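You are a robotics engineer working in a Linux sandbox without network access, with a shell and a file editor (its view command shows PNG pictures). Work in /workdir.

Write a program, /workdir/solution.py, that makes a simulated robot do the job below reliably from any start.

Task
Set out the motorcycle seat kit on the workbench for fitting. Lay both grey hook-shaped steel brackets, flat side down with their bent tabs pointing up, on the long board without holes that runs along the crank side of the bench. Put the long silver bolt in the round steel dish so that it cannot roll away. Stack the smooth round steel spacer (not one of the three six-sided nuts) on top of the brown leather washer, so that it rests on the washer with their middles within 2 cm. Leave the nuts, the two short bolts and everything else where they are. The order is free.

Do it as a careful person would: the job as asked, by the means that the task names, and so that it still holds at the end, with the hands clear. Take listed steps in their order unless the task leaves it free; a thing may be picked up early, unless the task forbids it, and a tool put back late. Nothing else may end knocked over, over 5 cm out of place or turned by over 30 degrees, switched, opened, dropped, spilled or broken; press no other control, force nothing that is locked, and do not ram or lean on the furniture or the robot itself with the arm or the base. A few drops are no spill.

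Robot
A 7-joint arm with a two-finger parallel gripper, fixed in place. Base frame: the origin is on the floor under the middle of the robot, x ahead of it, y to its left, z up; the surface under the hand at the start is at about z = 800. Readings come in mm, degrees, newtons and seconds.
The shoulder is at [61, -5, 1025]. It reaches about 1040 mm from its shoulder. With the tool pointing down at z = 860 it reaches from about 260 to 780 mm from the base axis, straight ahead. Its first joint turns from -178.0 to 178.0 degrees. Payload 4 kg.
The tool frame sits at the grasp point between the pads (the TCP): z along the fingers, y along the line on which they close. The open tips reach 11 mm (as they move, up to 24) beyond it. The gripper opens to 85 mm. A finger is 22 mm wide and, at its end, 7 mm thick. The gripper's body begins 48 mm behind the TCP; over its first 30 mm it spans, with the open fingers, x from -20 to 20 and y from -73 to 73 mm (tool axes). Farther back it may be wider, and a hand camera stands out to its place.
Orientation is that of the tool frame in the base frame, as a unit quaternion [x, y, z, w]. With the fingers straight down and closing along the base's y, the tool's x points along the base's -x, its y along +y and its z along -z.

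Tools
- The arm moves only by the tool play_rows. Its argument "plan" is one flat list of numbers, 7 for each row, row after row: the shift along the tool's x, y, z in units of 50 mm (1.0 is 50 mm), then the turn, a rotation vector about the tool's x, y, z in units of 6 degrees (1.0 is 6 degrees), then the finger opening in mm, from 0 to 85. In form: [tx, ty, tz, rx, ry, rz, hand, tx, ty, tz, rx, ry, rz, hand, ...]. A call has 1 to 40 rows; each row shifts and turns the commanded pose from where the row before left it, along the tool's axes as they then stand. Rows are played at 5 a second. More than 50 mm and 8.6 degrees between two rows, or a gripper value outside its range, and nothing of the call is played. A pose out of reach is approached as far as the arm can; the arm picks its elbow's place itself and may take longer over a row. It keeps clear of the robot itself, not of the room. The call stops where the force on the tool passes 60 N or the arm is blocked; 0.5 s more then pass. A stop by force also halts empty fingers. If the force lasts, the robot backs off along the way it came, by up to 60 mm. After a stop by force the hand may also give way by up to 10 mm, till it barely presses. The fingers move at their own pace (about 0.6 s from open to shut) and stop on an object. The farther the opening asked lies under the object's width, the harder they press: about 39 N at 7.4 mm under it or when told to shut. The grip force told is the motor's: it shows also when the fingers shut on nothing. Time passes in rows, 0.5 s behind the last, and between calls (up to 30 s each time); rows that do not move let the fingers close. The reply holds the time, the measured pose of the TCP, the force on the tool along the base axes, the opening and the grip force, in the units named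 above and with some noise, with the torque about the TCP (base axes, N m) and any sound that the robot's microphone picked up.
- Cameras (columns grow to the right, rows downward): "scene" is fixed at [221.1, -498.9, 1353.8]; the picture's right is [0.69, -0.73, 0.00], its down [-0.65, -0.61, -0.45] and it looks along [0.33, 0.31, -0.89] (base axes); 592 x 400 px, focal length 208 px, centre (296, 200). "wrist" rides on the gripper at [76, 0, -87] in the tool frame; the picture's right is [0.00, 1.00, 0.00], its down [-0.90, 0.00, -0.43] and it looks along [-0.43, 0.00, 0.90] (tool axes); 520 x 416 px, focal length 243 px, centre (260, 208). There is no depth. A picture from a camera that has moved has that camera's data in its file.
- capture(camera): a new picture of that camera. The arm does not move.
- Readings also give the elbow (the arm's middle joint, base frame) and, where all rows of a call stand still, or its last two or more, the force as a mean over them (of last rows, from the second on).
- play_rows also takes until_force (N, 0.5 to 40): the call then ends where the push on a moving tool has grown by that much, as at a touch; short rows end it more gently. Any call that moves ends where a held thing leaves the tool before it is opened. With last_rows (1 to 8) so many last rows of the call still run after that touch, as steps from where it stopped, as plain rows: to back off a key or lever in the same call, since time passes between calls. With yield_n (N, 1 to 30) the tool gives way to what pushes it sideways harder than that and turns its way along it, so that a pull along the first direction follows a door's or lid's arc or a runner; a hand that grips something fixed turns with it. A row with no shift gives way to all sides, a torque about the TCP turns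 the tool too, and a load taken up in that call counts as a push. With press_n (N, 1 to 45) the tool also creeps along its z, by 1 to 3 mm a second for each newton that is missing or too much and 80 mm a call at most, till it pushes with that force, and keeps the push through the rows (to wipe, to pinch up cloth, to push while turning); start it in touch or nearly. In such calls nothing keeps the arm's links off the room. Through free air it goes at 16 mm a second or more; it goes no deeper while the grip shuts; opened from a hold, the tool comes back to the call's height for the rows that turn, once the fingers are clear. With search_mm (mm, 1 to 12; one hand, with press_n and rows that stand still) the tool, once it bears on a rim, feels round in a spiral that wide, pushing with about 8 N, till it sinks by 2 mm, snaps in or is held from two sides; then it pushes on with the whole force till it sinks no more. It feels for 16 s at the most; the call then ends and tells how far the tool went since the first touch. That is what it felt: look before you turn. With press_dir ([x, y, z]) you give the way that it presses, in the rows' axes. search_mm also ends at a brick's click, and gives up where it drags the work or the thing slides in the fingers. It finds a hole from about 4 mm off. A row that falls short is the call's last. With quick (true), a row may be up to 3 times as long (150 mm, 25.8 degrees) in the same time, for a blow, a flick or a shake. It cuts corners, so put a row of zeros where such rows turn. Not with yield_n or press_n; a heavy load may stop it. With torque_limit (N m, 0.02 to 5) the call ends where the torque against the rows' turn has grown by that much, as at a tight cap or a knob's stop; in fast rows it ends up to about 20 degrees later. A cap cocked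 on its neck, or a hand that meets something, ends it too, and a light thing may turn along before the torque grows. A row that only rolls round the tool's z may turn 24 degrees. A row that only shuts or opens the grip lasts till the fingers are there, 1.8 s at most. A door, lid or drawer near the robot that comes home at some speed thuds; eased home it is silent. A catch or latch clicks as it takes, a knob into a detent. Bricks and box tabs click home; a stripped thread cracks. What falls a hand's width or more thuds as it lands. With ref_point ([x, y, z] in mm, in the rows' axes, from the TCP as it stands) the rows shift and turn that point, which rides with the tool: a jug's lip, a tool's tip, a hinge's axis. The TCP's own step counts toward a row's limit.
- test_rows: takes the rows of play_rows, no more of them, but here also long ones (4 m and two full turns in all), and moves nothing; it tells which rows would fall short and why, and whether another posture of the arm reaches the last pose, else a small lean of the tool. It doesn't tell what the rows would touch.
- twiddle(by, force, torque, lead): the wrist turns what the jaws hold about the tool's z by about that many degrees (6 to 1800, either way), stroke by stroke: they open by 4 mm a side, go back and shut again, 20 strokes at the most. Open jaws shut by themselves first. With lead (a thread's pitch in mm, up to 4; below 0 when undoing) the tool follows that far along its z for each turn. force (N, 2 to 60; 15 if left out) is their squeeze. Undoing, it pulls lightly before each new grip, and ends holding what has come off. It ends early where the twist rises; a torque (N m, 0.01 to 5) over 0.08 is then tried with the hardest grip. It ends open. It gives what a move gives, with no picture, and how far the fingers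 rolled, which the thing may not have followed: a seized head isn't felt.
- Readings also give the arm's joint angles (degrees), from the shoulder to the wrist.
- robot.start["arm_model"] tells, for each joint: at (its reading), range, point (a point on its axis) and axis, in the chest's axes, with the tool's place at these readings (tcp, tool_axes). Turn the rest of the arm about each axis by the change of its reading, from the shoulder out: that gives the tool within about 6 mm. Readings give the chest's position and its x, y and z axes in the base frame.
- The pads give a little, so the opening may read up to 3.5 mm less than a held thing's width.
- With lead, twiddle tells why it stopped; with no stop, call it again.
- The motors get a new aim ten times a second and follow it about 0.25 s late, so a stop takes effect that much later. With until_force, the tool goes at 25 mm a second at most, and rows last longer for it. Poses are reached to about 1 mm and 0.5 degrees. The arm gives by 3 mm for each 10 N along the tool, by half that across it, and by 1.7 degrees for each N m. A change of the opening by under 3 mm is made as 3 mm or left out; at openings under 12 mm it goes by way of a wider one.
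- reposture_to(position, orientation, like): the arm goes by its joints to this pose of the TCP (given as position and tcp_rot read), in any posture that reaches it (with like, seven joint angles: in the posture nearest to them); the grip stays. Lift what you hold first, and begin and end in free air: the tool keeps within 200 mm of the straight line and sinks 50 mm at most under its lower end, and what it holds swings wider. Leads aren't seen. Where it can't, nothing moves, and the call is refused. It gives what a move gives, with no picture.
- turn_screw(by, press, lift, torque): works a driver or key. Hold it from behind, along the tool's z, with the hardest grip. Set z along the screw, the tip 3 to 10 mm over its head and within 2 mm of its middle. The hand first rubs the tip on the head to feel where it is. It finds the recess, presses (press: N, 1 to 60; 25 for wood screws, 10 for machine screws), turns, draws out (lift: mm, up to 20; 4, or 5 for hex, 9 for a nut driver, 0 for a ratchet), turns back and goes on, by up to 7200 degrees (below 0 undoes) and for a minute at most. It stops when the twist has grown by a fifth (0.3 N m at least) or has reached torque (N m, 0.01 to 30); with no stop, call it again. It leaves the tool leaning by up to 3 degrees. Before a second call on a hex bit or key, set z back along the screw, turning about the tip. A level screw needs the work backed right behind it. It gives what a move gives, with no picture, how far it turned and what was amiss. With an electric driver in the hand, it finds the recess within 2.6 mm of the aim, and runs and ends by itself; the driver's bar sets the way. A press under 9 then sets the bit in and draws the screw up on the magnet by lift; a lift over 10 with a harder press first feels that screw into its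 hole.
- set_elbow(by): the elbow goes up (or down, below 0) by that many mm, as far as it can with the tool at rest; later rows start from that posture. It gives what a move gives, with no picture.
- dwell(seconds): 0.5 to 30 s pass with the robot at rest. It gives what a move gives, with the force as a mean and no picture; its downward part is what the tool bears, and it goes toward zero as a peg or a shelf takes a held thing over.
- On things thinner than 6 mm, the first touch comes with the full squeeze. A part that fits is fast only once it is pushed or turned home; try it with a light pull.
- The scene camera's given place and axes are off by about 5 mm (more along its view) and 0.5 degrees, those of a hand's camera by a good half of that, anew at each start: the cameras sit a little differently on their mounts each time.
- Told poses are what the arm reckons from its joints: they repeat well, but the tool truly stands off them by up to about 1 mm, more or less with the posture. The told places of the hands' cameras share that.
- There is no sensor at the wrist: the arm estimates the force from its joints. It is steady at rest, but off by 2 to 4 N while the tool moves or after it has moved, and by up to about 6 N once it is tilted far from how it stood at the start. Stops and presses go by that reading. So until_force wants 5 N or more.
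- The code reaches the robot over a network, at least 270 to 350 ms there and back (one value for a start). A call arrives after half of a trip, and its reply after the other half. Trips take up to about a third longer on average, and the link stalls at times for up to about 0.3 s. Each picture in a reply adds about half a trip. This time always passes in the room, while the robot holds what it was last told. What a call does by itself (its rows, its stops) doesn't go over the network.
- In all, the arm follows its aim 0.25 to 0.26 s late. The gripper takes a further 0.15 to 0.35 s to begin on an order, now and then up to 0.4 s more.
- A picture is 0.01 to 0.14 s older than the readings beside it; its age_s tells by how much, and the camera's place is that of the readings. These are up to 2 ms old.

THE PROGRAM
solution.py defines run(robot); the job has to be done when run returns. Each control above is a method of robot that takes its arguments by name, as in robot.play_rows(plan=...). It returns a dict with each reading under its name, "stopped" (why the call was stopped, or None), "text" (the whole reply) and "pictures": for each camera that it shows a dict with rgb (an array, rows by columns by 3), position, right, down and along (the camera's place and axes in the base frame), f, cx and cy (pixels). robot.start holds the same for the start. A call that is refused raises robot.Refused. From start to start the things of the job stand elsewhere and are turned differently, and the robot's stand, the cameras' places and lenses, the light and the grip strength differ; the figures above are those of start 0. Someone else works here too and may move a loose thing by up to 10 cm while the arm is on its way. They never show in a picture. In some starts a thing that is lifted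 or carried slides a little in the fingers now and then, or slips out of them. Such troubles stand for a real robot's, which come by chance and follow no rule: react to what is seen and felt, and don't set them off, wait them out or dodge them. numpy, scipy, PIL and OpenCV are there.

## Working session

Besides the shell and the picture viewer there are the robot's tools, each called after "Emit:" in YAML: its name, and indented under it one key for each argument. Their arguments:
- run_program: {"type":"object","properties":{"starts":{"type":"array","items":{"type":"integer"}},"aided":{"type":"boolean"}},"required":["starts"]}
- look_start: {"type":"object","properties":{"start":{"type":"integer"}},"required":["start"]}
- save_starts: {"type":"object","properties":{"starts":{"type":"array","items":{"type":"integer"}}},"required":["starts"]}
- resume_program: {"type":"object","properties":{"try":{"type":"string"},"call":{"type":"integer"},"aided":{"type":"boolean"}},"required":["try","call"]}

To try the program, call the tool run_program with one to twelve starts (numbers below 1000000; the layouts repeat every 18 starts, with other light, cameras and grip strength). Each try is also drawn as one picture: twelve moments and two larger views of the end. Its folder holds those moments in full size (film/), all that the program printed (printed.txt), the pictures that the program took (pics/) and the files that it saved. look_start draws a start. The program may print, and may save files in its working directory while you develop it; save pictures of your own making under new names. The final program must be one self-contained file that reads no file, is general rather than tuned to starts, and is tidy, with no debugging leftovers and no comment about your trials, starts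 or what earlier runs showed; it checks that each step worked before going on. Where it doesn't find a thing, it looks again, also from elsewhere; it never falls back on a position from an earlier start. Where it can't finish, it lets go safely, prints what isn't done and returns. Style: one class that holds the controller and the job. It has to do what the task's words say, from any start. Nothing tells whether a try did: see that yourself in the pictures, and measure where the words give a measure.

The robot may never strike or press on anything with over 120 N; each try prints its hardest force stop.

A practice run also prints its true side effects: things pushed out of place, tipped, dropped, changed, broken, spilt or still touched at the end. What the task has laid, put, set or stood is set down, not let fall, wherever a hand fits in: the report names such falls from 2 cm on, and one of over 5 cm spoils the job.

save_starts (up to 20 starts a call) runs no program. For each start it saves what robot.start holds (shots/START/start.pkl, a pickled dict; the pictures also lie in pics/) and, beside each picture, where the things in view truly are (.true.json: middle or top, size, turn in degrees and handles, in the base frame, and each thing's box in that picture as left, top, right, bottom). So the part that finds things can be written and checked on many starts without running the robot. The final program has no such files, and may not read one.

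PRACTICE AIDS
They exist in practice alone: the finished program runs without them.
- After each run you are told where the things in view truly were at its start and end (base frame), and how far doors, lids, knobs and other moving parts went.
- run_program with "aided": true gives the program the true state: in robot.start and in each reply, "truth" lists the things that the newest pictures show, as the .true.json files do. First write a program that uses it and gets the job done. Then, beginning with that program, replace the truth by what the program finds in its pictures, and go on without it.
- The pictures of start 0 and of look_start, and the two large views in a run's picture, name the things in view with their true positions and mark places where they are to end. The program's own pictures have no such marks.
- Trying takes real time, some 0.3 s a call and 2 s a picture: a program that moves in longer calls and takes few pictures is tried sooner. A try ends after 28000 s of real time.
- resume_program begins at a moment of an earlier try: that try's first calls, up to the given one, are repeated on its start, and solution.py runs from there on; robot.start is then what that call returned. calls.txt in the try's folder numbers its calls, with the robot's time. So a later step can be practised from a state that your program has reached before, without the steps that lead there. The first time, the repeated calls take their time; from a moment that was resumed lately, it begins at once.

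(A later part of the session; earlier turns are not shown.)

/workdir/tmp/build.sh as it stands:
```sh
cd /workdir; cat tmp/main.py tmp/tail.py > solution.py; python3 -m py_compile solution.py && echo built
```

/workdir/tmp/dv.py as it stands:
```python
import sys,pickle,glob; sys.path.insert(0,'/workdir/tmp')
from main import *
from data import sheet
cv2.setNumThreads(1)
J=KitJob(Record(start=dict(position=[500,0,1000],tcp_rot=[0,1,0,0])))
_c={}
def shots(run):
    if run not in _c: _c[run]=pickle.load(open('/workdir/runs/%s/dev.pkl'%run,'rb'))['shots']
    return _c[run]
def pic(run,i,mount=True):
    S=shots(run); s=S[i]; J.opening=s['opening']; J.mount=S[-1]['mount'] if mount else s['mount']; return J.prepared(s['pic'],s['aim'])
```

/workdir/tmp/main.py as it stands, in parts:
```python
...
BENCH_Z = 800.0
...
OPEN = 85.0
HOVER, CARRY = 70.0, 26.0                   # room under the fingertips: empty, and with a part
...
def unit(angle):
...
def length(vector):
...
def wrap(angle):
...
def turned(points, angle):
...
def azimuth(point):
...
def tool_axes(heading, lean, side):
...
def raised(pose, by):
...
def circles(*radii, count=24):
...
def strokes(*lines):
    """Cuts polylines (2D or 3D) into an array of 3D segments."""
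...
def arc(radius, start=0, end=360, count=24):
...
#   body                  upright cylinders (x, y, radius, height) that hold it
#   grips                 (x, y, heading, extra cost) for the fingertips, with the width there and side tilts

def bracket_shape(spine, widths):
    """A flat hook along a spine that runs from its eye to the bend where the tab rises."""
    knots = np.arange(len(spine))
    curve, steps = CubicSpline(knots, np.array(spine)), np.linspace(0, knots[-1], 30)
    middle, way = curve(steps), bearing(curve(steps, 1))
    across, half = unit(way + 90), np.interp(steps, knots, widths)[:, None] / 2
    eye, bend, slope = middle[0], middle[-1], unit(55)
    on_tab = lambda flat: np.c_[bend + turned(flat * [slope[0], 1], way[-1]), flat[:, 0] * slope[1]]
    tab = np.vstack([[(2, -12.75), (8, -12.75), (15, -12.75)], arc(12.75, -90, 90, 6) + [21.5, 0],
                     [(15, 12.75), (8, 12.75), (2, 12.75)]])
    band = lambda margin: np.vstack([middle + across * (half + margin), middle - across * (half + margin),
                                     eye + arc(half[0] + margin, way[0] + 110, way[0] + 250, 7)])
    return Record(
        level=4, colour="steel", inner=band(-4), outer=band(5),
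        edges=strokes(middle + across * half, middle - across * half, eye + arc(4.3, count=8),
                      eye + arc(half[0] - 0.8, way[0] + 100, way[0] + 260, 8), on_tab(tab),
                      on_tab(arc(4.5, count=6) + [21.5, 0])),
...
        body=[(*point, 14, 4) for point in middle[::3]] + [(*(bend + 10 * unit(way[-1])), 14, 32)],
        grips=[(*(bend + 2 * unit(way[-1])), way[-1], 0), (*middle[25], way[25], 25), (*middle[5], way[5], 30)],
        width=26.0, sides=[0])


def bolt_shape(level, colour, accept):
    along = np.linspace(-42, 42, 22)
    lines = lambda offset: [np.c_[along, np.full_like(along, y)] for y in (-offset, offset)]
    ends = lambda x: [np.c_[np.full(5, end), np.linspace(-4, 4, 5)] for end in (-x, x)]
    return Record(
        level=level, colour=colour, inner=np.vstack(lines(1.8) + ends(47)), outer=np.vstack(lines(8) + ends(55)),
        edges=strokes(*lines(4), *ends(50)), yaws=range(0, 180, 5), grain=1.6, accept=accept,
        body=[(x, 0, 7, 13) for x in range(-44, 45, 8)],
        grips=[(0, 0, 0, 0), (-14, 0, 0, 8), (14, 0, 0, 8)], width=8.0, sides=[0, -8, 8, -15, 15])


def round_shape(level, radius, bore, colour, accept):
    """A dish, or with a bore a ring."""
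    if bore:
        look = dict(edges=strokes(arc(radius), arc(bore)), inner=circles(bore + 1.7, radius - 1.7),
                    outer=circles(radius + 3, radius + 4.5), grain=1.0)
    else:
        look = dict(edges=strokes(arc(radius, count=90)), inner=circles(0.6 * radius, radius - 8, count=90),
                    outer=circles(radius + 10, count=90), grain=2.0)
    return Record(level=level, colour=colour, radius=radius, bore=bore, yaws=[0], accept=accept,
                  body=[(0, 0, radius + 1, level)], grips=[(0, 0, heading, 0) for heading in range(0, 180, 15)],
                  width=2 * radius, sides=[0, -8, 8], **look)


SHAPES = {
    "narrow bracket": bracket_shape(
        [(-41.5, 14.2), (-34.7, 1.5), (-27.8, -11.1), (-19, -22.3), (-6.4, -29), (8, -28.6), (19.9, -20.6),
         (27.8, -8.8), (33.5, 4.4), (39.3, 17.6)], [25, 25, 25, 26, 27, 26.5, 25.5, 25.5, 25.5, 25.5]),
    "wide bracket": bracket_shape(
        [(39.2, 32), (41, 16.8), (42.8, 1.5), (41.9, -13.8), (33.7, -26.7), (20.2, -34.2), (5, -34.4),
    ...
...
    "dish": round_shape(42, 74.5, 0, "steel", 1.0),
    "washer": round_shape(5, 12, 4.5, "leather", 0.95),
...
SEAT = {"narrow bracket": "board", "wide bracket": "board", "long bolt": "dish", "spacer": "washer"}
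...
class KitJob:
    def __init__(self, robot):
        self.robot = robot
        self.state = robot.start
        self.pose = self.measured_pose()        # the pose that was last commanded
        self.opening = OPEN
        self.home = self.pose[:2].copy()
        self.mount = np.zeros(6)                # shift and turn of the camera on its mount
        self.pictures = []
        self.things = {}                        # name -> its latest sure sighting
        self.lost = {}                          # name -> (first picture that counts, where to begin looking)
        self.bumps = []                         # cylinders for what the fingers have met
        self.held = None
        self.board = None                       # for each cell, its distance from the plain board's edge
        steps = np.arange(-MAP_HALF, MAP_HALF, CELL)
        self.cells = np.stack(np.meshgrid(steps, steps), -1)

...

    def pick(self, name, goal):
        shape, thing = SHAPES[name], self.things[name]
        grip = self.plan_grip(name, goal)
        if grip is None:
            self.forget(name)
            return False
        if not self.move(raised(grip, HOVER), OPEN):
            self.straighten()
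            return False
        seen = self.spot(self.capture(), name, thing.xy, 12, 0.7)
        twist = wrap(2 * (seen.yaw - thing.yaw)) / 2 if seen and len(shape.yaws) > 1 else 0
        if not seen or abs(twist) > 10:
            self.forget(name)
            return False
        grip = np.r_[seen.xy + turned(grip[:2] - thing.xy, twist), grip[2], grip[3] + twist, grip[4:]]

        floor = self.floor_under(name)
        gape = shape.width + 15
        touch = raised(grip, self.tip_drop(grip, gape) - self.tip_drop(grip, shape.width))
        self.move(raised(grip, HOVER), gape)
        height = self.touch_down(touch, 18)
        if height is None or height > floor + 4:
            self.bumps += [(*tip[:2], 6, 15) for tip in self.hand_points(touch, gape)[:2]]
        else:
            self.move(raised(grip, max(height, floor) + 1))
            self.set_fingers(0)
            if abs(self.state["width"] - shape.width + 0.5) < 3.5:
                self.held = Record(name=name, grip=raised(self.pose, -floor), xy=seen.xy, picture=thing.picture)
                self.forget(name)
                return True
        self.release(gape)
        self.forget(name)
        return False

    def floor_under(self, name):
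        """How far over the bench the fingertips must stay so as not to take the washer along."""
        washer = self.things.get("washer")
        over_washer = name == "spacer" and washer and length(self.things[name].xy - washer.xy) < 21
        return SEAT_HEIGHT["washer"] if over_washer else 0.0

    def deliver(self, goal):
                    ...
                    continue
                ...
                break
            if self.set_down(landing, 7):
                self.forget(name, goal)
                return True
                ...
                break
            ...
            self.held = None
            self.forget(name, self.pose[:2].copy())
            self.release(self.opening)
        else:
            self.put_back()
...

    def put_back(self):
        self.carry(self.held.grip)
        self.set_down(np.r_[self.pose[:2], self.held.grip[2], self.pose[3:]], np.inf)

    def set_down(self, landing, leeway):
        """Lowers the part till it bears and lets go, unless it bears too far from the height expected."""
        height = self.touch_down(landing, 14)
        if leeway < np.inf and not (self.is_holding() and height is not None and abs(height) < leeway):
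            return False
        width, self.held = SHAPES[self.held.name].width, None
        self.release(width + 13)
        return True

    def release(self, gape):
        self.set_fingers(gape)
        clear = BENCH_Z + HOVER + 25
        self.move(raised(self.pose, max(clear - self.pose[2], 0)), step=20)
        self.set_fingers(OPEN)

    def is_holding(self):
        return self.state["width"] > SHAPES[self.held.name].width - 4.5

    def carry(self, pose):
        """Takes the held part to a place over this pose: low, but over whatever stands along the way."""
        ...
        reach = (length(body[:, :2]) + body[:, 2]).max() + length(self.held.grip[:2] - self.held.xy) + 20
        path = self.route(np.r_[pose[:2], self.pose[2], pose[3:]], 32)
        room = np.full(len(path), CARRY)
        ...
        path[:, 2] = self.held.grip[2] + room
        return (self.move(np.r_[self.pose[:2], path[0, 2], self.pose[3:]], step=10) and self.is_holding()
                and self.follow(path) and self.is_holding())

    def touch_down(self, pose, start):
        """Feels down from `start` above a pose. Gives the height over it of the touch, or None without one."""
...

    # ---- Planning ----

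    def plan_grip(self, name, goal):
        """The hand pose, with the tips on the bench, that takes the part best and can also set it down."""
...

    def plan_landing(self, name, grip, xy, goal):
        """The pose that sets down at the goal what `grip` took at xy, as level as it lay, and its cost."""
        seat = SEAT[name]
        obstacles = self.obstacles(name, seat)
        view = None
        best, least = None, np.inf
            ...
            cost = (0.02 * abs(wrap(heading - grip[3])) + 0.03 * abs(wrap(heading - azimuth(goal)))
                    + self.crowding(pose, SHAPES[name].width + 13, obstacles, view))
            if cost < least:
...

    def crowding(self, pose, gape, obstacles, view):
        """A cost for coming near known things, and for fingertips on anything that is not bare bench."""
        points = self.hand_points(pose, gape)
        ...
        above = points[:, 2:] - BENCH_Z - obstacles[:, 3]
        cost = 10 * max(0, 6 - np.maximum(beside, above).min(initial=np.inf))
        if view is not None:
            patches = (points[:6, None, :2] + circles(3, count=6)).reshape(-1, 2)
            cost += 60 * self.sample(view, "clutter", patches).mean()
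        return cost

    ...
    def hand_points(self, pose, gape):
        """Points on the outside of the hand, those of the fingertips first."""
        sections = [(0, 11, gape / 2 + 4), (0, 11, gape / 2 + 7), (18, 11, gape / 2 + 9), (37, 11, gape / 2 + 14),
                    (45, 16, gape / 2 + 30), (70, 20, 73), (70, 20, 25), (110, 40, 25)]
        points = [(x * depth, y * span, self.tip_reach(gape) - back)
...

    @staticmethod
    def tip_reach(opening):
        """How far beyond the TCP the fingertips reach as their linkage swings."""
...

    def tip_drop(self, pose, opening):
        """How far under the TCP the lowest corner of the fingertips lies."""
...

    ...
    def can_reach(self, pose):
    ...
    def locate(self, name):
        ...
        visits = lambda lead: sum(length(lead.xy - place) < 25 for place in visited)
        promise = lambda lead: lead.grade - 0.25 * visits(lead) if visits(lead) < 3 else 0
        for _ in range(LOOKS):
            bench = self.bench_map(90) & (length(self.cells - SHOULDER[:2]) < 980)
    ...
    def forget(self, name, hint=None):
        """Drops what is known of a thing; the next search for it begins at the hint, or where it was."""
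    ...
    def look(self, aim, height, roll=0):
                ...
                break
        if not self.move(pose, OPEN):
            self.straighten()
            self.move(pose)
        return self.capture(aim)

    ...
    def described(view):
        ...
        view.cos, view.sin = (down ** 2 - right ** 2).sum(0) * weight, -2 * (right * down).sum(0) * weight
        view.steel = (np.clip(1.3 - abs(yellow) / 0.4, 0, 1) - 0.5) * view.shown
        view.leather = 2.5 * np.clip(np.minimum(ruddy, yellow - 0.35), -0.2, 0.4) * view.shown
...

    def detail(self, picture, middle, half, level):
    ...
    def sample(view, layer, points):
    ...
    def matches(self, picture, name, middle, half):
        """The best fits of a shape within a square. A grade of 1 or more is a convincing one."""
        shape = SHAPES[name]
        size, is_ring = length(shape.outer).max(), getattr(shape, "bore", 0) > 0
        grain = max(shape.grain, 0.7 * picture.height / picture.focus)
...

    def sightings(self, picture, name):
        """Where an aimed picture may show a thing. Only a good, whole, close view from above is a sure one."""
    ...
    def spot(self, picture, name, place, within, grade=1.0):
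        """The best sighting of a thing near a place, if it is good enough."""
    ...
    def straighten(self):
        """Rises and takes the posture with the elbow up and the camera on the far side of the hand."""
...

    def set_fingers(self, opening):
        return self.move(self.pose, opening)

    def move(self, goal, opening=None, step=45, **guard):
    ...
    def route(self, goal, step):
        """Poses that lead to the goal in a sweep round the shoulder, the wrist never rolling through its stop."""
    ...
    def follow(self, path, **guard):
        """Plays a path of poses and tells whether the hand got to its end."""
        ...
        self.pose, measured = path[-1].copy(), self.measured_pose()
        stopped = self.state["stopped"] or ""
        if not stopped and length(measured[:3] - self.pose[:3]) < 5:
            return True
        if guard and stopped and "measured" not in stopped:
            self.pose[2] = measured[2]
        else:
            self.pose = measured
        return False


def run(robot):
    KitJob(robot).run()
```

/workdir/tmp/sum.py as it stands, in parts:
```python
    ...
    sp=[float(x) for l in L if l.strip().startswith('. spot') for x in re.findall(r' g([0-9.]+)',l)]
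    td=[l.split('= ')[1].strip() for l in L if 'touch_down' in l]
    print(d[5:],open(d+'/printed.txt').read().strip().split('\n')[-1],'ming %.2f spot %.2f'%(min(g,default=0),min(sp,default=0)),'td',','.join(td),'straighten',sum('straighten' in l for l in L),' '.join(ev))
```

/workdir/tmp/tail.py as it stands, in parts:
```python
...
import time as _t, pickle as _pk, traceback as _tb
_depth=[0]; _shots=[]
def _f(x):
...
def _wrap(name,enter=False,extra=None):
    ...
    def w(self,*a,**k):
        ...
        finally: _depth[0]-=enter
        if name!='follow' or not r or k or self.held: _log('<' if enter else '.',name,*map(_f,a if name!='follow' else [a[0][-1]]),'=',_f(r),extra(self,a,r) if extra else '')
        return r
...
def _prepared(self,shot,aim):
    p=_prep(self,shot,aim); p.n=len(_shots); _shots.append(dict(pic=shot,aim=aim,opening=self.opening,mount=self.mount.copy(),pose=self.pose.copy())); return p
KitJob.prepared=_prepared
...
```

View /workdir/tmp/m.png

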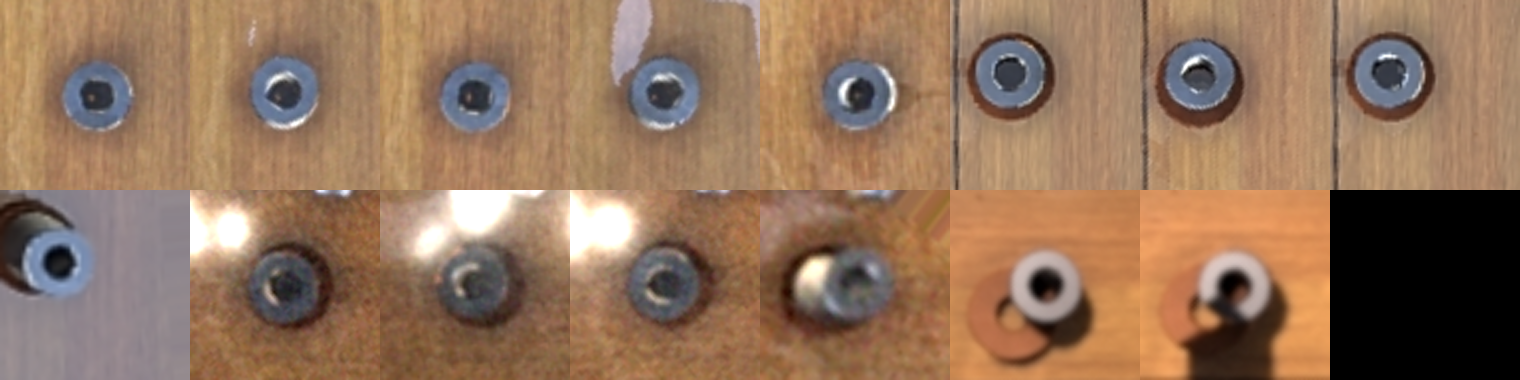

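```bash
cd /workdir; cat > tmp/edit.py <<'E'
p='/workdir/tmp/main.py'; s=open(p).read()
def rep(a,b):
    global s
    assert s.count(a)==1,(a,s.count(a)); s=s.replace(a,b)
def between(a,b,new):
    global s
    assert s.count(a)==1,(a,s.count(a)); i=s.index(a); j=s.index(b,i+1); s=s[:i]+new+s[j:]
def save(): open(p,'w').write(s)
E
python3 - <<'E'
import sys; sys.path.insert(0,'/workdir/tmp')
from edit import *
rep("np.clip(1.3 - abs(yellow) / 0.4, 0, 1)","np.clip(1.3 - np.maximum(yellow, -yellow / 3) / 0.4, 0, 1)")
rep('''#   grips                 (x, y, heading, extra cost) for the fingertips, with the width there and side tilts
''','''#   grips                 (x, y, height, heading, extra cost) for the fingertips
#   width, sides          its width between the fingers, and the side tilts that it allows
''')
rep('''        grips=[(*(bend + 2 * unit(way[-1])), way[-1], 0), (*middle[25], way[25], 25), (*middle[5], way[5], 30)],
''','''        grips=[(*(bend + 2 * unit(way[-1])), 2.3, way[-1], 0), (*middle[25], 1.4, way[25], 40),
               (*middle[5], 1.4, way[5], 45)],
''')
between("def bolt_shape(","def round_shape(",'''def bolt_shape(level, colour, accept):
    """A rod of the bolt's length, either way round. Much weight lies on its ending where it should."""
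    sides = lambda y: [np.c_[np.linspace(-42, 42, 22), np.full(22, side)] for side in (-y, y)]
    ends = lambda x, count: [np.c_[np.full(count, end), np.linspace(-3.5, 3.5, count)] for end in (-x, x)]
    return Record(
        level=level, colour=colour, inner=np.vstack(sides(1.8) + ends(47, 5)),
        outer=np.vstack(sides(8) + ends(54.5, 20) + ends(57, 20)), edges=strokes(*sides(4), *ends(50, 9)),
        yaws=range(0, 180, 5), grain=1.6, accept=accept, body=[(x, 0, 7, 13) for x in range(-44, 45, 8)],
        grips=[(x, 0, 2.6, 0, 0.7 * abs(x)) for x in (0, -14, 14, -30, 30, -43, 43)], width=8.0,
        sides=[0, -8, 8, -15, 15])


''')
between("def round_shape(","SHAPES = {",'''def dish_shape(level, radius):
    return Record(
        level=level, colour="steel", inner=circles(0.6 * radius, radius - 8, count=90),
        outer=circles(radius + 10, count=90), edges=strokes(arc(radius, count=90)), yaws=[0], grain=2.0, accept=1.0,
        body=[(*point, 5, level) for point in circles(radius - 4, count=60)])


def ring_shape(level, radius, bore, colour, accept):
    return Record(
        level=level, colour=colour, inner=circles(bore + 1.7, radius - 1.7), outer=circles(radius + 3, radius + 4.5),
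        edges=strokes(arc(radius), arc(bore)), yaws=[0], grain=1.0, accept=accept, radius=radius, bore=bore,
        body=[(0, 0, radius + 1, level)], grips=[(0, 0, 3.5, heading, 0) for heading in range(0, 180, 15)],
        width=2 * radius, sides=[0, -8, 8])


''')
rep('round_shape(42, 74.5, 0, "steel", 1.0)','dish_shape(42, 74.5)')
import edit; edit.s=edit.s.replace('round_shape(','ring_shape(')
rep('getattr(shape, "bore", 0) > 0','hasattr(shape, "bore")')
between("    def pick(self","    def floor_under",'''    def pick(self, name, goal):
        shape, thing = SHAPES[name], self.things[name]
        floor = self.floor_under(name)
        grip, gape = self.plan_grip(name, goal, floor)
        arrived = grip is not None and self.travel(raised(grip, HOVER))
        self.forget(name)
        seen = arrived and self.spot(self.capture(), name, thing.xy, 12, 0.7)
        if not seen:
            return False
        twist = wrap(2 * (seen.yaw - thing.yaw)) / 2 if len(shape.yaws) > 1 else 0
        if abs(twist) > 10:
            return False
        grip = np.r_[seen.xy + turned(grip[:2] - thing.xy, twist), grip[2], grip[3] + twist, grip[4:]]

        self.move(raised(grip, HOVER), gape)
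        if self.feel_down(raised(grip, floor), 50) > 2:
            self.bumps += [(*tip[:2], 6, 4) for tip in self.hand_points(grip, gape)[:2]]
        else:
            self.set_fingers(0)
            if -4 < self.state["width"] - shape.width < (8 if name == "long bolt" else 4):
                self.held = Record(name=name, grip=raised(self.pose, -floor), xy=seen.xy)
                return True
        self.release(gape)
        return False

''')
rep('''            if self.set_down(landing, 7):
''','''            if self.set_down(landing):
''')
between("    def put_back(self","    def release(",'''    def put_back(self):
        self.carry(self.held.grip)
        self.feel_down(np.r_[self.pose[:2], self.held.grip[2] + 1, self.pose[3:]], 20)
        self.let_go()

    def set_down(self, landing):
        """Lowers the part and lets go if it got there. A light washer would squirt away if pressed on."""
        if SEAT[self.held.name] == "washer":
            height = self.feel_down(raised(landing, 0.6), 20)
        else:
            height = self.feel_down(landing, 20, beyond=10)
        if not (self.is_holding() and abs(height) < 8):
            return False
        self.let_go()
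        return True

    def let_go(self):
        self.held = None
        self.release(self.state["width"] + 13)

''')
rep('''            self.held = None
            self.forget(name, self.pose[:2].copy())
            self.release(self.opening)
''','''            self.forget(name, self.pose[:2].copy())
            self.let_go()
''')
rep("self.route(np.r_[pose[:2], self.pose[2], pose[3:]], 32)","self.route(np.r_[pose[:2], self.pose[2], pose[3:]], 28)")
between("    def touch_down(self","    # ---- Planning",'''    def feel_down(self, pose, start, beyond=0):
        """Goes down to a pose, or beyond it, but stops at a touch. Gives the height over the pose at the end."""
        self.move(raised(pose, start), step=20)
        for force in (6, 11):
            heights = np.r_[np.arange(50, 14, -4), np.arange(13.5, -beyond, -1.5), -beyond]
            path = [raised(pose, height) for height in heights if height < self.pose[2] - pose[2]]
            if not path or self.follow(path, until_force=force) or self.pose[2] - pose[2] < 2:
                break
        return self.pose[2] - pose[2]

''')
between("    def plan_grip(self","    def plan_landing",'''    def plan_grip(self, name, goal, floor):
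        """The hand pose and finger opening that take the part best and let it be set down at the goal."""
        shape, thing = SHAPES[name], self.things[name]
        obstacles = self.obstacles(name, "washer" if floor else name)
        view = self.detail(thing.picture, thing.xy, 100, 5)
        options = []
        for site, flip, lean, side in product(shape.grips, (0, 180), range(0, 46, 5), shape.sides):
            height, way, cost = site[2:]
            axes = tool_axes(thing.yaw + way + flip, lean, side)
            tip = axes @ [-5.5 * min(lean / 20, 1), 0, self.tip_reach(shape.width)]
            lowest = abs(axes[2]) @ [11, shape.width / 2 + 7, self.tip_reach(shape.width)]
            pose = np.r_[thing.xy + turned(site[:2], thing.yaw) - tip[:2], BENCH_Z + height + lowest,
                         thing.yaw + way + flip, lean, side]
            if not self.can_reach(pose):
                continue
            cost += lean + 3 * abs(side) + 0.03 * abs(wrap(pose[3] - azimuth(pose)))
            for gape, tightness in ((shape.width + 15, 0), (shape.width + 9, 15)):
                clearance, crowding = self.crowding(pose, gape, obstacles, view)
                if clearance > -3:
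                    options.append((cost + tightness + crowding, pose, gape))
        best, least = (None, None), np.inf
        for cost, pose, gape in sorted(options, key=lambda option: option[0]):
            if cost >= least - 5:
                break
            cost += self.plan_landing(name, pose, thing.xy, goal)[1]
            if cost < least:
                best, least = (pose, gape), cost
        return best

''')
rep('''        obstacles = self.obstacles(name, seat)
''','''        obstacles = self.obstacles(name, "washer" if seat == "washer" else name)
''')
rep("self.crowding(pose, SHAPES[name].width + 13, obstacles, view))","self.crowding(pose, SHAPES[name].width + 13, obstacles, view)[1])")
rep('''        """A cost for coming near known things, and for fingertips on anything that is not bare bench."""''','''        """The hand's distance from known things, and a cost for that and for fingertips off the bare bench."""''')
rep('''        cost = 10 * max(0, 6 - np.maximum(beside, above).min(initial=np.inf))
''','''        clearance = np.maximum(beside, above).min(initial=np.inf)
        cost = 10 * max(0, 6 - clearance)
''')
rep('''"clutter", patches).mean()
        return cost''','''"clutter", patches).mean()
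        return clearance, cost''')
rep('''(18, 11, gape / 2 + 9), (37, 11, gape / 2 + 14),
                    (45, 16''','''(14, 11, gape / 2 + 9), (26, 11, gape / 2 + 11),
                    (37, 11, gape / 2 + 14), (45, 16''')
between("    def tip_drop(self","    @staticmethod\n    def stretch","")
rep('''        promise = lambda lead: lead.grade - 0.25 * visits(lead) if visits(lead) < 3 else 0
''','''        promise = lambda lead: (visits(lead) < 3) * (
            lead.grade - 0.25 * visits(lead) - max(length(lead.xy - hint) - 200, 0) / 600)
''')
rep('''        if not self.move(pose, OPEN):
            self.straighten()
            self.move(pose)
        return self.capture(aim)''','''        self.travel(pose)
        return self.capture(aim)''')
rep('''    def set_fingers(self''','''    def travel(self, pose):
        """Moves the open hand through free air, by way of a fresh posture if it doesn't get there."""
        if self.move(pose, OPEN) or (not self.state["stopped"] and self.move(pose)):
            return True
        self.straighten()
        return self.move(pose) or (not self.state["stopped"] and self.move(pose))

    def set_fingers(self''')
between('''        stopped = self.state["stopped"] or ""''',"\n\ndef run(robot)",'''        stopped = self.state["stopped"]
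        if not stopped:
            return length(measured[:3] - self.pose[:3]) < 4
        if guard and "measured" not in stopped:
            self.pose[2] = measured[2]
        else:
            self.pose = measured
        return False
''')
rep('''        return (self.move(np.r_[self.pose[:2], path[0, 2], self.pose[3:]], step=10) and self.is_holding()
                and self.follow(path) and self.is_holding())
''','''        for leg in (self.route(np.r_[self.pose[:2], path[0, 2], self.pose[3:]], 8), path):
            if not (self.follow(leg) or (not self.state["stopped"] and self.move(self.pose))):
                return False
        return self.is_holding()
''')
save()
t=open('/workdir/tmp/tail.py').read()
t=t.replace("'touch_down'","'feel_down'").replace("pose=self.pose.copy()))","pose=self.pose.copy(),truth=dict(_truth),seen=list(_seen)))")
t=t.replace("_depth=[0];","_truth={}; _seen=[]; _depth=[0];")
t=t.replace("def run(robot):\n    j=KitJob(robot);","""class _Spy:
    def __init__(s,r): s._r=r
    def __getattr__(s,n): return getattr(s._r,n)
    def capture(s,**k):
        o=s._r.capture(**k); _seen[:]=o.get('truth') or []
        for t in _seen: _truth[t['name']]=t
        return o
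def run(robot):
    j=KitJob(_Spy(robot));""")
t=t.replace("if name!='follow' or not r or k or self.held:","if name!='follow' or not r:")
open('/workdir/tmp/tail.py','w').write(t)
E
sed -i "s/'touch_down' in l/'feel_down' in l/" tmp/sum.py; sh tmp/build.sh; cat > tmp/t2.py <<'E'
from dv import *
for run,idx in(('009_start22',(9,23,24,25)),('009_start21',(9,)),('009_start26',(8,9,10))):
    for i in idx:
        p=pic(run,i); print(run,i,[(m.xy.round().tolist(),round(m.grade,2),bool(m.sure)) for m in J.sightings(p,'long bolt')])
for run,xy,n,idx in(('009_start21',(866,84),'spacer',(33,34,35,36,93)),('009_start26',(841,67),'spacer on washer',(32,33,34)),('009_start25',(668,-504),'spacer on washer',(21,22,23,24))):
    for i in idx:
        p=pic(run,i); m=J.spot(p,n,np.array(xy,float),8,-9); v=J.detail(p,m.xy,30,5); rim,b=(J.sample(v,'leather',m.xy+circles(r)) for r in(10.5,16))
        print(run,i,round(m.grade*SHAPES[n].accept,2),'rim %.2f'%(np.percentile(rim,60)-np.median(b)))
E
cd tmp; python3 t2.py; cd ..; OMP_NUM_THREADS=1 timeout 500 python3 tmp/ev2.py "long bolt,spacer" | cut -c1-170;  OMP_NUM_THREADS=1 python3 tmp/ev3.py | grep "dish"
```

```text
built
009_start22 9 [([730.0, 512.0], np.float64(1.08), True), ([799.0, 565.0], np.float64(1.0), False), ([786.0, 507.0], np.float64(0.83), False)]
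long bolt 1.20 s/pic
  high 32 true 0.00(71) 0.00(164) 0.00(204) 0.00(244) med 1.14(507) false 1.70(430) 1.67(145) 1.58(391) 1.58(355) err 9.9 [0.8 2.1] 
  mid 34 true 1.00(249) 1.10(6) 1.10(549) 1.20(319) med 1.30(146) false 1.24(41) 1.19(313) 1.11(361) 1.11(40) err 6.2 [0.5 2.3] 
  near 31 true 1.19(78) 1.21(92) 1.22(301) 1.22(323) med 1.30(265) false 1.17(458) 1.14(570) 1.01(382) 0.96(78) err 6.6 [0.5 1.6] 
  nadir 31 true 1.19(78) 1.21(92) 1.22(301) 1.22(323) med 1.30(265) false 0.96(78) 0.81(43) 0.80(435) 0.79(399) err 6.6 [0.5 1.6] 
spacer 0.21 s/pic
  high 34 true 0.41(71) 0.46(2) 0.78(428) 0.81(143) med 1.33(142) false 1.07(1) 0.89(38) 0.88(543) 0.86(142) err 7.4  
  mid 36 true 0.35(359) 0.51(360) 0.72(77) 0.91(148) med 1.45(170) false 0.87(541) 0.81(541) 0.80(241) 0.79(207) err 7.5  
  near 57 true 0.65(81) 0.94(97) 0.97(372) 1.14(366) med 1.57(152) false 0.72(516) 0.71(212) 0.71(240) 0.71(540) err 7.6  
  nadir 31 true 1.39(365) 1.41(383) 1.43(45) 1.45(11) med 1.59(195) false 0.72(516) 0.71(212) 0.71(240) 0.71(540) err 5.6  
empty dish 16 0.00(12,0.0) 0.00(174,0.0) 0.00(214,0.0) 0.00(290,0.0) 0.00(326,0.0) ... 0.81(366) 0.83(438) 0.84(554)
bolt in dish 15 0.83(133,1.0) 0.87(382,1.0) 1.15(97,1.0) 1.27(234,1.0) 1.27(458,1.0) ... 1.44(27) 1.44(346) 1.47(270)
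dest steel parts dish 13 1.10(496,0.6) 1.12(192,0.6) 1.41(304,0.6) 1.47(95,0.8) 1.52(131,0.7) ... 1.81(232) 1.82(532) 1.83(380)Traceback (most recent call last):
  File "/workdir/tmp/t2.py", line 4, in <module>
    p=pic(run,i); print(run,i,[(m.xy.round().tolist(),round(m.grade,2),bool(m.sure)) for m in J.sightings(p,'long bolt')])
                                                                                              ~~~~~~~~~~~^^^^^^^^^^^^^^^
  File "/workdir/tmp/main.py", line 759, in sightings
    and length(match.xy - picture.aim) < 0.4 * picture.height)
               ~~~~~~~~~^~~~~~~~~~~~~
TypeError: unsupported operand type(s) for -: 'float' and 'NoneType'
```

```bash
cd /workdir; python3 - <<'E'
import sys; sys.path.insert(0,'/workdir/tmp')
from edit import *
rep('''outer=np.vstack(sides(8) + ends(54.5, 20) + ends(57, 20)), edges=strokes(*sides(4), *ends(50, 9)),''','''outer=np.vstack(sides(8) + ends(55, 5)), edges=strokes(*sides(4), *ends(50, 5)),''')
rep(" Much weight lies on its ending where it should.","")
save()
E
cat > tmp/t3.py <<'E'
import sys; sys.argv=sys.argv[:1]
import dv; from ev2 import *
def feats(JJ,p,m):
    v=JJ.detail(p,m.xy,90,5.5); at=lambda l,X,Y:JJ.sample(v,l,m.xy+turned(np.array([(x,y) for x in X for y in Y]),m.yaw)).mean()
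    d=unit(2*m.yaw); e=lambda X,y:at('cos',X,(-y,y))*d[0]+at('sin',X,(-y,y))*d[1]
    X=np.arange(-38,39,3.); side=at('steel',X,(-9,9)); core=at('steel',X,(-1.5,1.5))
    B=[s*np.arange(54,63,2.) for s in(-1,1)]
    con=[(at('steel',b,(-2,0,2))-side)/max(core-side,.2) for b in B]; ce=[e(b,4.5) for b in B]
    return [m.grade,max(con),np.mean(con),max(ce),np.mean(ce),(at('steel',X,(-5.5,5.5))-side)/max(core-side,.2),e(X,3.5),e(X,4.3),e(X,5.8)]
T=[];F=[]
for i,s in enumerate(S):
    if s['tag']=='long bolt' and s['truth']['long bolt']['foot_top_z'][0]<803:
        p=pic(s); m=J.spot(p,'long bolt',np.array(s['truth']['long bolt']['centre'][:2]),10,0); T.append(feats(J,p,m))
for run,idx in(('009_start22',(9,23,24,26)),('009_start21',(9,)),('009_start26',(10,))):
    for i in idx:
        p=dv.pic(run,i)
        for m in dv.J.matches(p,'long bolt',np.array([745.,535]),60):
            if m.grade>.85: print(run,i,m.xy.round(),np.round(feats(dv.J,p,m),2))
print(np.percentile(T,[0,50,100],axis=0).round(2))
E
cd tmp; python3 t3.py; sed -i 's/^for run,idx in.*/for run,idx in ():/' t2.py; python3 t2.py
```

```text
009_start22 9 [730. 513.] [1.28 1.   0.64 0.39 0.1  0.92 0.34 0.76 0.79]
009_start22 23 [730. 513.] [ 1.36  0.99  0.62  0.33 -0.    0.85  0.52  0.88  0.92]
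009_start22 24 [730. 512.] [1.28 1.   0.61 0.38 0.09 0.91 0.35 0.74 0.76]
009_start22 26 [729. 510.] [1.28 1.   0.6  0.31 0.12 0.86 0.44 0.7  0.79]
009_start21 9 [730. 514.] [1.25 1.   0.63 0.34 0.13 0.95 0.44 0.72 0.71]
009_start21 33 1.18 rim 0.02
009_start21 34 0.93 rim 0.07
009_start21 35 1.16 rim -0.08
009_start21 36 0.94 rim 0.04
009_start21 93 1.07 rim -0.12
009_start26 32 1.0 rim 0.48
009_start26 33 1.0 rim 0.48
009_start26 34 1.0 rim 0.45
009_start25 21 0.6 rim -0.11
009_start25 22 0.21 rim -0.03
009_start25 23 0.59 rim 0.02
009_start25 24 0.6 rim 0.12Traceback (most recent call last):
  File "/workdir/tmp/t3.py", line 19, in <module>
    print(np.percentile(T,[0,50,100],axis=0).round(2))
          ~~~~~~~~~~~~~^^^^^^^^^^^^^^^^^^^^^
    return _quantile_unchecked(
        a, q, axis, out, overwrite_input, method, keepdims, weights)
    return _ureduce(a,
                    func=_quantile_ureduce_func,
    ...<5 lines>...
                    overwrite_input=overwrite_input,
                    method=method)
    r = func(a, **kwargs)
    result = _quantile(arr,
                       quantiles=q,
    ...<2 lines>...
                       out=out,
                       weights=wgt)
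    slices_having_nans = np.isnan(arr[-1, ...])
                                  ~~~^^^^^^^^^
IndexError: index -1 is out of bounds for axis 0 with size 0
```

```bash
cd /workdir; wc -l tmp/main.py; sed -n 1,330p tmp/main.py
```

```text
880 tmp/main.py
"""Sets out the seat kit: both brackets on the plain board, the bolt in the dish, the spacer on the washer.

Lengths are in mm and angles in degrees; heights count from the bench top. Everything is found with the
wrist camera, by fitting outlines to pictures that are redrawn as seen from straight above.

A hand pose is [x, y, z, heading, lean, side]: the heading points from the fingers to the camera, the lean
swings the fingertips that way, and the side tilts them along the line on which they close.
"""
from itertools import combinations, product
from types import SimpleNamespace as Record

import cv2
import numpy as np
from scipy import ndimage
from scipy.interpolate import CubicSpline
from scipy.optimize import least_squares, minimize
from scipy.spatial.transform import Rotation

BENCH_Z = 800.0
BOARD_WIDTH = 260.0
SHOULDER = np.array([60.0, 0.0, 1025.0])
WRIST_TO_TCP = 309.5
STRETCH = (268.0, 712.0)                    # usable distances from the shoulder to the wrist
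CAMERA = np.array([76.0, 0.0, -87.0])       # in the tool frame
OPEN = 85.0

HOVER, CARRY = 70.0, 26.0                   # room under the fingertips: empty, and with a part
OVERVIEW, SCAN, CLOSE = 470.0, 300.0, 190.0  # camera heights
CELL, MAP_HALF = 10.0, 1200.0               # the map of the bench
TRIES, LOOKS = 6, 40                        # for each part, and for each search

# What the left finger hides in the wrist picture, in pixels; the right one is its mirror image.
FINGER_OPEN = [(0, 305), (75, 300), (115, 250), (140, 236), (188, 236), (190, 285), (165, 345), (260, 345),
               (260, 416), (0, 416)]
FINGER_SHUT = [(0, 380), (135, 275), (175, 275), (190, 224), (260, 224), (260, 416), (0, 416)]


def unit(angle):
    return np.stack([np.cos(np.radians(angle)), np.sin(np.radians(angle))], -1)


def bearing(vector):
    return np.degrees(np.arctan2(vector[..., 1], vector[..., 0]))


def length(vector):
    return np.linalg.norm(vector, axis=-1)


def wrap(angle):
    return (angle + 180) % 360 - 180


def turned(points, angle):
    cos, sin = unit(angle)
    return np.asarray(points, float) @ np.array([[cos, sin], [-sin, cos]])


def azimuth(point):
    return bearing(point[:2] - SHOULDER[:2])


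def tool_axes(heading, lean, side):
    return Rotation.from_euler("ZYX", [heading, -lean, side + 180], degrees=True).as_matrix()


def raised(pose, by):
    return pose + [0, 0, by, 0, 0, 0]


def circles(*radii, count=24):
    return np.vstack([radius * unit(np.arange(count) * 360 / count) for radius in radii])


def strokes(*lines):
    """Cuts polylines (2D or 3D) into an array of 3D segments."""
    lines = [np.pad(np.asarray(line, float), ((0, 0), (0, 3 - len(line[0])))) for line in lines]
    return np.vstack([np.stack([line[:-1], line[1:]], 1) for line in lines])


def arc(radius, start=0, end=360, count=24):
    return radius * unit(np.linspace(start, end, count + 1))


# A shape tells how a thing looks, what room it takes and how it is held, all about its own middle:
#   level, edges          height of the face that is seen, and its outline (with heights above that face)
#   colour, inner, outer  the colour that it has, points on it, and points beside it
#   yaws, grain, accept   turns to try, mm a pixel in the coarse search, and the score of a sure match
#   body                  upright cylinders (x, y, radius, height) that hold it
#   grips                 (x, y, height, heading, extra cost) for the fingertips
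#   width, sides          its width between the fingers, and the side tilts that it allows

def bracket_shape(spine, widths):
    """A flat hook along a spine that runs from its eye to the bend where the tab rises."""
    knots = np.arange(len(spine))
    curve, steps = CubicSpline(knots, np.array(spine)), np.linspace(0, knots[-1], 30)
    middle, way = curve(steps), bearing(curve(steps, 1))
    across, half = unit(way + 90), np.interp(steps, knots, widths)[:, None] / 2
    eye, bend, slope = middle[0], middle[-1], unit(55)
    on_tab = lambda flat: np.c_[bend + turned(flat * [slope[0], 1], way[-1]), flat[:, 0] * slope[1]]
    tab = np.vstack([[(2, -12.75), (8, -12.75), (15, -12.75)], arc(12.75, -90, 90, 6) + [21.5, 0],
                     [(15, 12.75), (8, 12.75), (2, 12.75)]])
    band = lambda margin: np.vstack([middle + across * (half + margin), middle - across * (half + margin),
                                     eye + arc(half[0] + margin, way[0] + 110, way[0] + 250, 7)])
    return Record(
        level=4, colour="steel", inner=band(-4), outer=band(5),
        edges=strokes(middle + across * half, middle - across * half, eye + arc(4.3, count=8),
                      eye + arc(half[0] - 0.8, way[0] + 100, way[0] + 260, 8), on_tab(tab),
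                      on_tab(arc(4.5, count=6) + [21.5, 0])),
        yaws=range(0, 360, 8), grain=3.0, accept=1.1,
        body=[(*point, 14, 4) for point in middle[::3]] + [(*(bend + 10 * unit(way[-1])), 14, 32)],
        grips=[(*(bend + 2 * unit(way[-1])), 2.3, way[-1], 0), (*middle[25], 1.4, way[25], 40),
               (*middle[5], 1.4, way[5], 45)],
        width=26.0, sides=[0])


def bolt_shape(level, colour, accept):
    """A rod of the bolt's length, either way round."""
    sides = lambda y: [np.c_[np.linspace(-42, 42, 22), np.full(22, side)] for side in (-y, y)]
    ends = lambda x, count: [np.c_[np.full(count, end), np.linspace(-3.5, 3.5, count)] for end in (-x, x)]
    return Record(
        level=level, colour=colour, inner=np.vstack(sides(1.8) + ends(47, 5)),
        outer=np.vstack(sides(8) + ends(55, 5)), edges=strokes(*sides(4), *ends(50, 5)),
        yaws=range(0, 180, 5), grain=1.6, accept=accept, body=[(x, 0, 7, 13) for x in range(-44, 45, 8)],
        grips=[(x, 0, 2.6, 0, 0.7 * abs(x)) for x in (0, -14, 14, -30, 30, -43, 43)], width=8.0,
        sides=[0, -8, 8, -15, 15])


def dish_shape(level, radius):
    return Record(
        level=level, colour="steel", inner=circles(0.6 * radius, radius - 8, count=90),
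        outer=circles(radius + 10, count=90), edges=strokes(arc(radius, count=90)), yaws=[0], grain=2.0, accept=1.0,
        body=[(*point, 5, level) for point in circles(radius - 4, count=60)])


def ring_shape(level, radius, bore, colour, accept):
    return Record(
        level=level, colour=colour, inner=circles(bore + 1.7, radius - 1.7), outer=circles(radius + 3, radius + 4.5),
        edges=strokes(arc(radius), arc(bore)), yaws=[0], grain=1.0, accept=accept, radius=radius, bore=bore,
        body=[(0, 0, radius + 1, level)], grips=[(0, 0, 3.5, heading, 0) for heading in range(0, 180, 15)],
        width=2 * radius, sides=[0, -8, 8])


SHAPES = {
    "narrow bracket": bracket_shape(
        [(-41.5, 14.2), (-34.7, 1.5), (-27.8, -11.1), (-19, -22.3), (-6.4, -29), (8, -28.6), (19.9, -20.6),
         (27.8, -8.8), (33.5, 4.4), (39.3, 17.6)], [25, 25, 25, 26, 27, 26.5, 25.5, 25.5, 25.5, 25.5]),
    "wide bracket": bracket_shape(
        [(39.2, 32), (41, 16.8), (42.8, 1.5), (41.9, -13.8), (33.7, -26.7), (20.2, -34.2), (5, -34.4),
         (-9, -28), (-22.5, -20.6), (-36, -13.5)], [28, 28.5, 28, 27.3, 25.5, 25, 26, 26, 26, 26]),
    "long bolt": bolt_shape(5.5, "steel", 1.2),
    "bolt in dish": bolt_shape(18, None, 0.54),
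    "dish": dish_shape(42, 74.5),
    "washer": ring_shape(5, 12, 4.5, "leather", 0.95),
    "spacer": ring_shape(11, 9, 4.3, "steel", 0.95),
    "spacer on washer": ring_shape(16, 9, 4.3, "steel", 0.85),
}
TWIN = {"narrow bracket": "wide bracket", "wide bracket": "narrow bracket"}
SEAT = {"narrow bracket": "board", "wide bracket": "board", "long bolt": "dish", "spacer": "washer"}
SEAT_HEIGHT = {"board": 0.0, "dish": 13.0, "washer": 5.0}


class KitJob:
    def __init__(self, robot):
        self.robot = robot
        self.state = robot.start
        self.pose = self.measured_pose()        # the pose that was last commanded
        self.opening = OPEN
        self.home = self.pose[:2].copy()
        self.mount = np.zeros(6)                # shift and turn of the camera on its mount
        self.pictures = []
        self.things = {}                        # name -> its latest sure sighting
        self.lost = {}                          # name -> (first picture that counts, where to begin looking)
        self.bumps = []                         # cylinders for what the fingers have met
        self.held = None
        self.board = None                       # for each cell, its distance from the plain board's edge
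        steps = np.arange(-MAP_HALF, MAP_HALF, CELL)
        self.cells = np.stack(np.meshgrid(steps, steps), -1)

    # ---- The job ----

    def run(self):
        done = dict.fromkeys(SEAT, False)
        try:
            self.survey()
            for name in SEAT:
                done[name] = self.set_out(name)
            for name in SEAT:
                done[name] = self.is_in_place(name) or self.set_out(name)
        except self.robot.Refused as refusal:
            print("The robot refused a call:", refusal)
        self.withdraw()
        for name in SEAT:
            if not done[name]:
                print(f"Not done: the {name} is not seen at its place ({SEAT[name]}).")
        if all(done.values()):
            print("The kit is set out.")

    def survey(self):
        """Maps the bench, finds the board and the kit, and calibrates the camera on the way."""
        self.straighten()
        self.look(self.home, OVERVIEW)
        while self.explore(OVERVIEW, self.home, self.pictures):
            pass
        self.find_board()
        for name in ("dish", "narrow bracket", "wide bracket", "long bolt", "washer", "spacer"):
            self.locate(name)
        offset = self.kit_middle() - SHOULDER[:2]
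        for roll in (-70, 70):
            self.look(SHOULDER[:2] + offset * min(1, 580 / length(offset)), 245, roll)
        self.calibrate()

    def set_out(self, name):
        """Brings a part to its place, beginning afresh after a slip or when something has moved."""
        for _ in range(TRIES):
            if not self.locate(name):
                return False
            goal = self.goal_for(name)
            if goal is None:
                return False
            if not self.pick(name, goal):
                continue
            placed = self.deliver(goal)
            if (placed or SEAT[name] != "board") and self.is_in_place(name):
                return True
        return False

    def goal_for(self, name):
        """The middle of the part's seat, or the nearest free place well inside the board."""
        if SEAT[name] != "board":
            return self.things[SEAT[name]].xy if self.locate(SEAT[name]) else None
        if not self.find_board():
            return None
        free = (self.board >= 105) & (abs(length(self.cells - SHOULDER[:2]) - 460) <= 185)
        for other, thing in self.things.items():
            if other != name:
                free &= length(self.cells - thing.xy) >= 160
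        places = self.cells[free]
        return places[np.argmin(length(places - self.things[name].xy))] if len(places) else None

    def is_in_place(self, name):
        """Takes a new look and tells whether the part lies as it should."""
        if name == "spacer":
            return self.is_stacked()
        subject = "dish" if name == "long bolt" else name
        if subject in self.things:
            self.forget(subject)
            self.locate(subject)
        elif subject in self.lost:
            self.locate(subject)
        seen = self.things.get(subject)
        if seen is None:
            return False
        if name == "long bolt":
            return bool(self.spot(seen.picture, "bolt in dish", seen.xy, 30)
                        or self.spot(self.look(seen.xy + 40 * unit(azimuth(seen.xy) + 90), 230, 40),
                                     "bolt in dish", seen.xy, 30))
        return self.board is not None and self.board[self.cell_of(seen.xy)] >= 70

    def is_stacked(self):
        """The spacer is seen where the washer lies, with leather showing round its foot."""
        if "washer" not in self.things:
            return False
        place = self.things["washer"].xy
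        for roll in (0, 50):
            picture = self.look(place + (roll / 2) * unit(azimuth(place) + 90), CLOSE, roll)
            spacer = self.spot(picture, "spacer on washer", place, 8)
            if spacer:
                view = self.detail(picture, place, 30, SHAPES["washer"].level)
                rim, beside = (self.sample(view, "leather", place + circles(radius)) for radius in (10.5, 16))
                if np.percentile(rim, 60) > np.median(beside) + 0.2:
                    return True
        return False

    def withdraw(self):
        """Sets down what may still be held, and leaves the hand open and clear."""
        try:
            if self.held:
                self.put_back()
            self.move(np.r_[self.pose[:2], max(self.pose[2], BENCH_Z + 150), self.pose[3:]])
            self.set_fingers(OPEN)
        except self.robot.Refused as refusal:
            print("The hand could not withdraw:", refusal)

    # ---- Picking and placing ----

    def pick(self, name, goal):
        shape, thing = SHAPES[name], self.things[name]
        floor = self.floor_under(name)
        grip, gape = self.plan_grip(name, goal, floor)
        arrived = grip is not None and self.travel(raised(grip, HOVER))
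        self.forget(name)
        seen = arrived and self.spot(self.capture(), name, thing.xy, 12, 0.7)
        if not seen:
            return False
        twist = wrap(2 * (seen.yaw - thing.yaw)) / 2 if len(shape.yaws) > 1 else 0
        if abs(twist) > 10:
            return False
        grip = np.r_[seen.xy + turned(grip[:2] - thing.xy, twist), grip[2], grip[3] + twist, grip[4:]]

        self.move(raised(grip, HOVER), gape)
        if self.feel_down(raised(grip, floor), 50) > 2:
            self.bumps += [(*tip[:2], 6, 4) for tip in self.hand_points(grip, gape)[:2]]
        else:
            self.set_fingers(0)
            if -4 < self.state["width"] - shape.width < (8 if name == "long bolt" else 4):
                self.held = Record(name=name, grip=raised(self.pose, -floor), xy=seen.xy)
                return True
        self.release(gape)
        return False

    def floor_under(self, name):
        """How far over the bench the fingertips must stay so as not to take the washer along."""
        washer = self.things.get("washer")
        over_washer = name == "spacer" and washer and length(self.things[name].xy - washer.xy) < 21
        return SEAT_HEIGHT["washer"] if over_washer else 0.0

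    def deliver(self, goal):
        """Carries the held part to its place and sets it down. If that fails, the hand ends empty too."""
        name = self.held.name
        seat = SEAT[name]
        for attempt in range(5):
            landing, _ = self.plan_landing(name, self.held.grip, self.held.xy, goal)
            if landing is None:
                break
            if seat != "board":
                back = 110 if attempt == 2 else 45
                if not self.carry(landing - np.r_[back * unit(landing[3]), 0, 0, 0, 0]):
                    break
                picture = self.capture()
```

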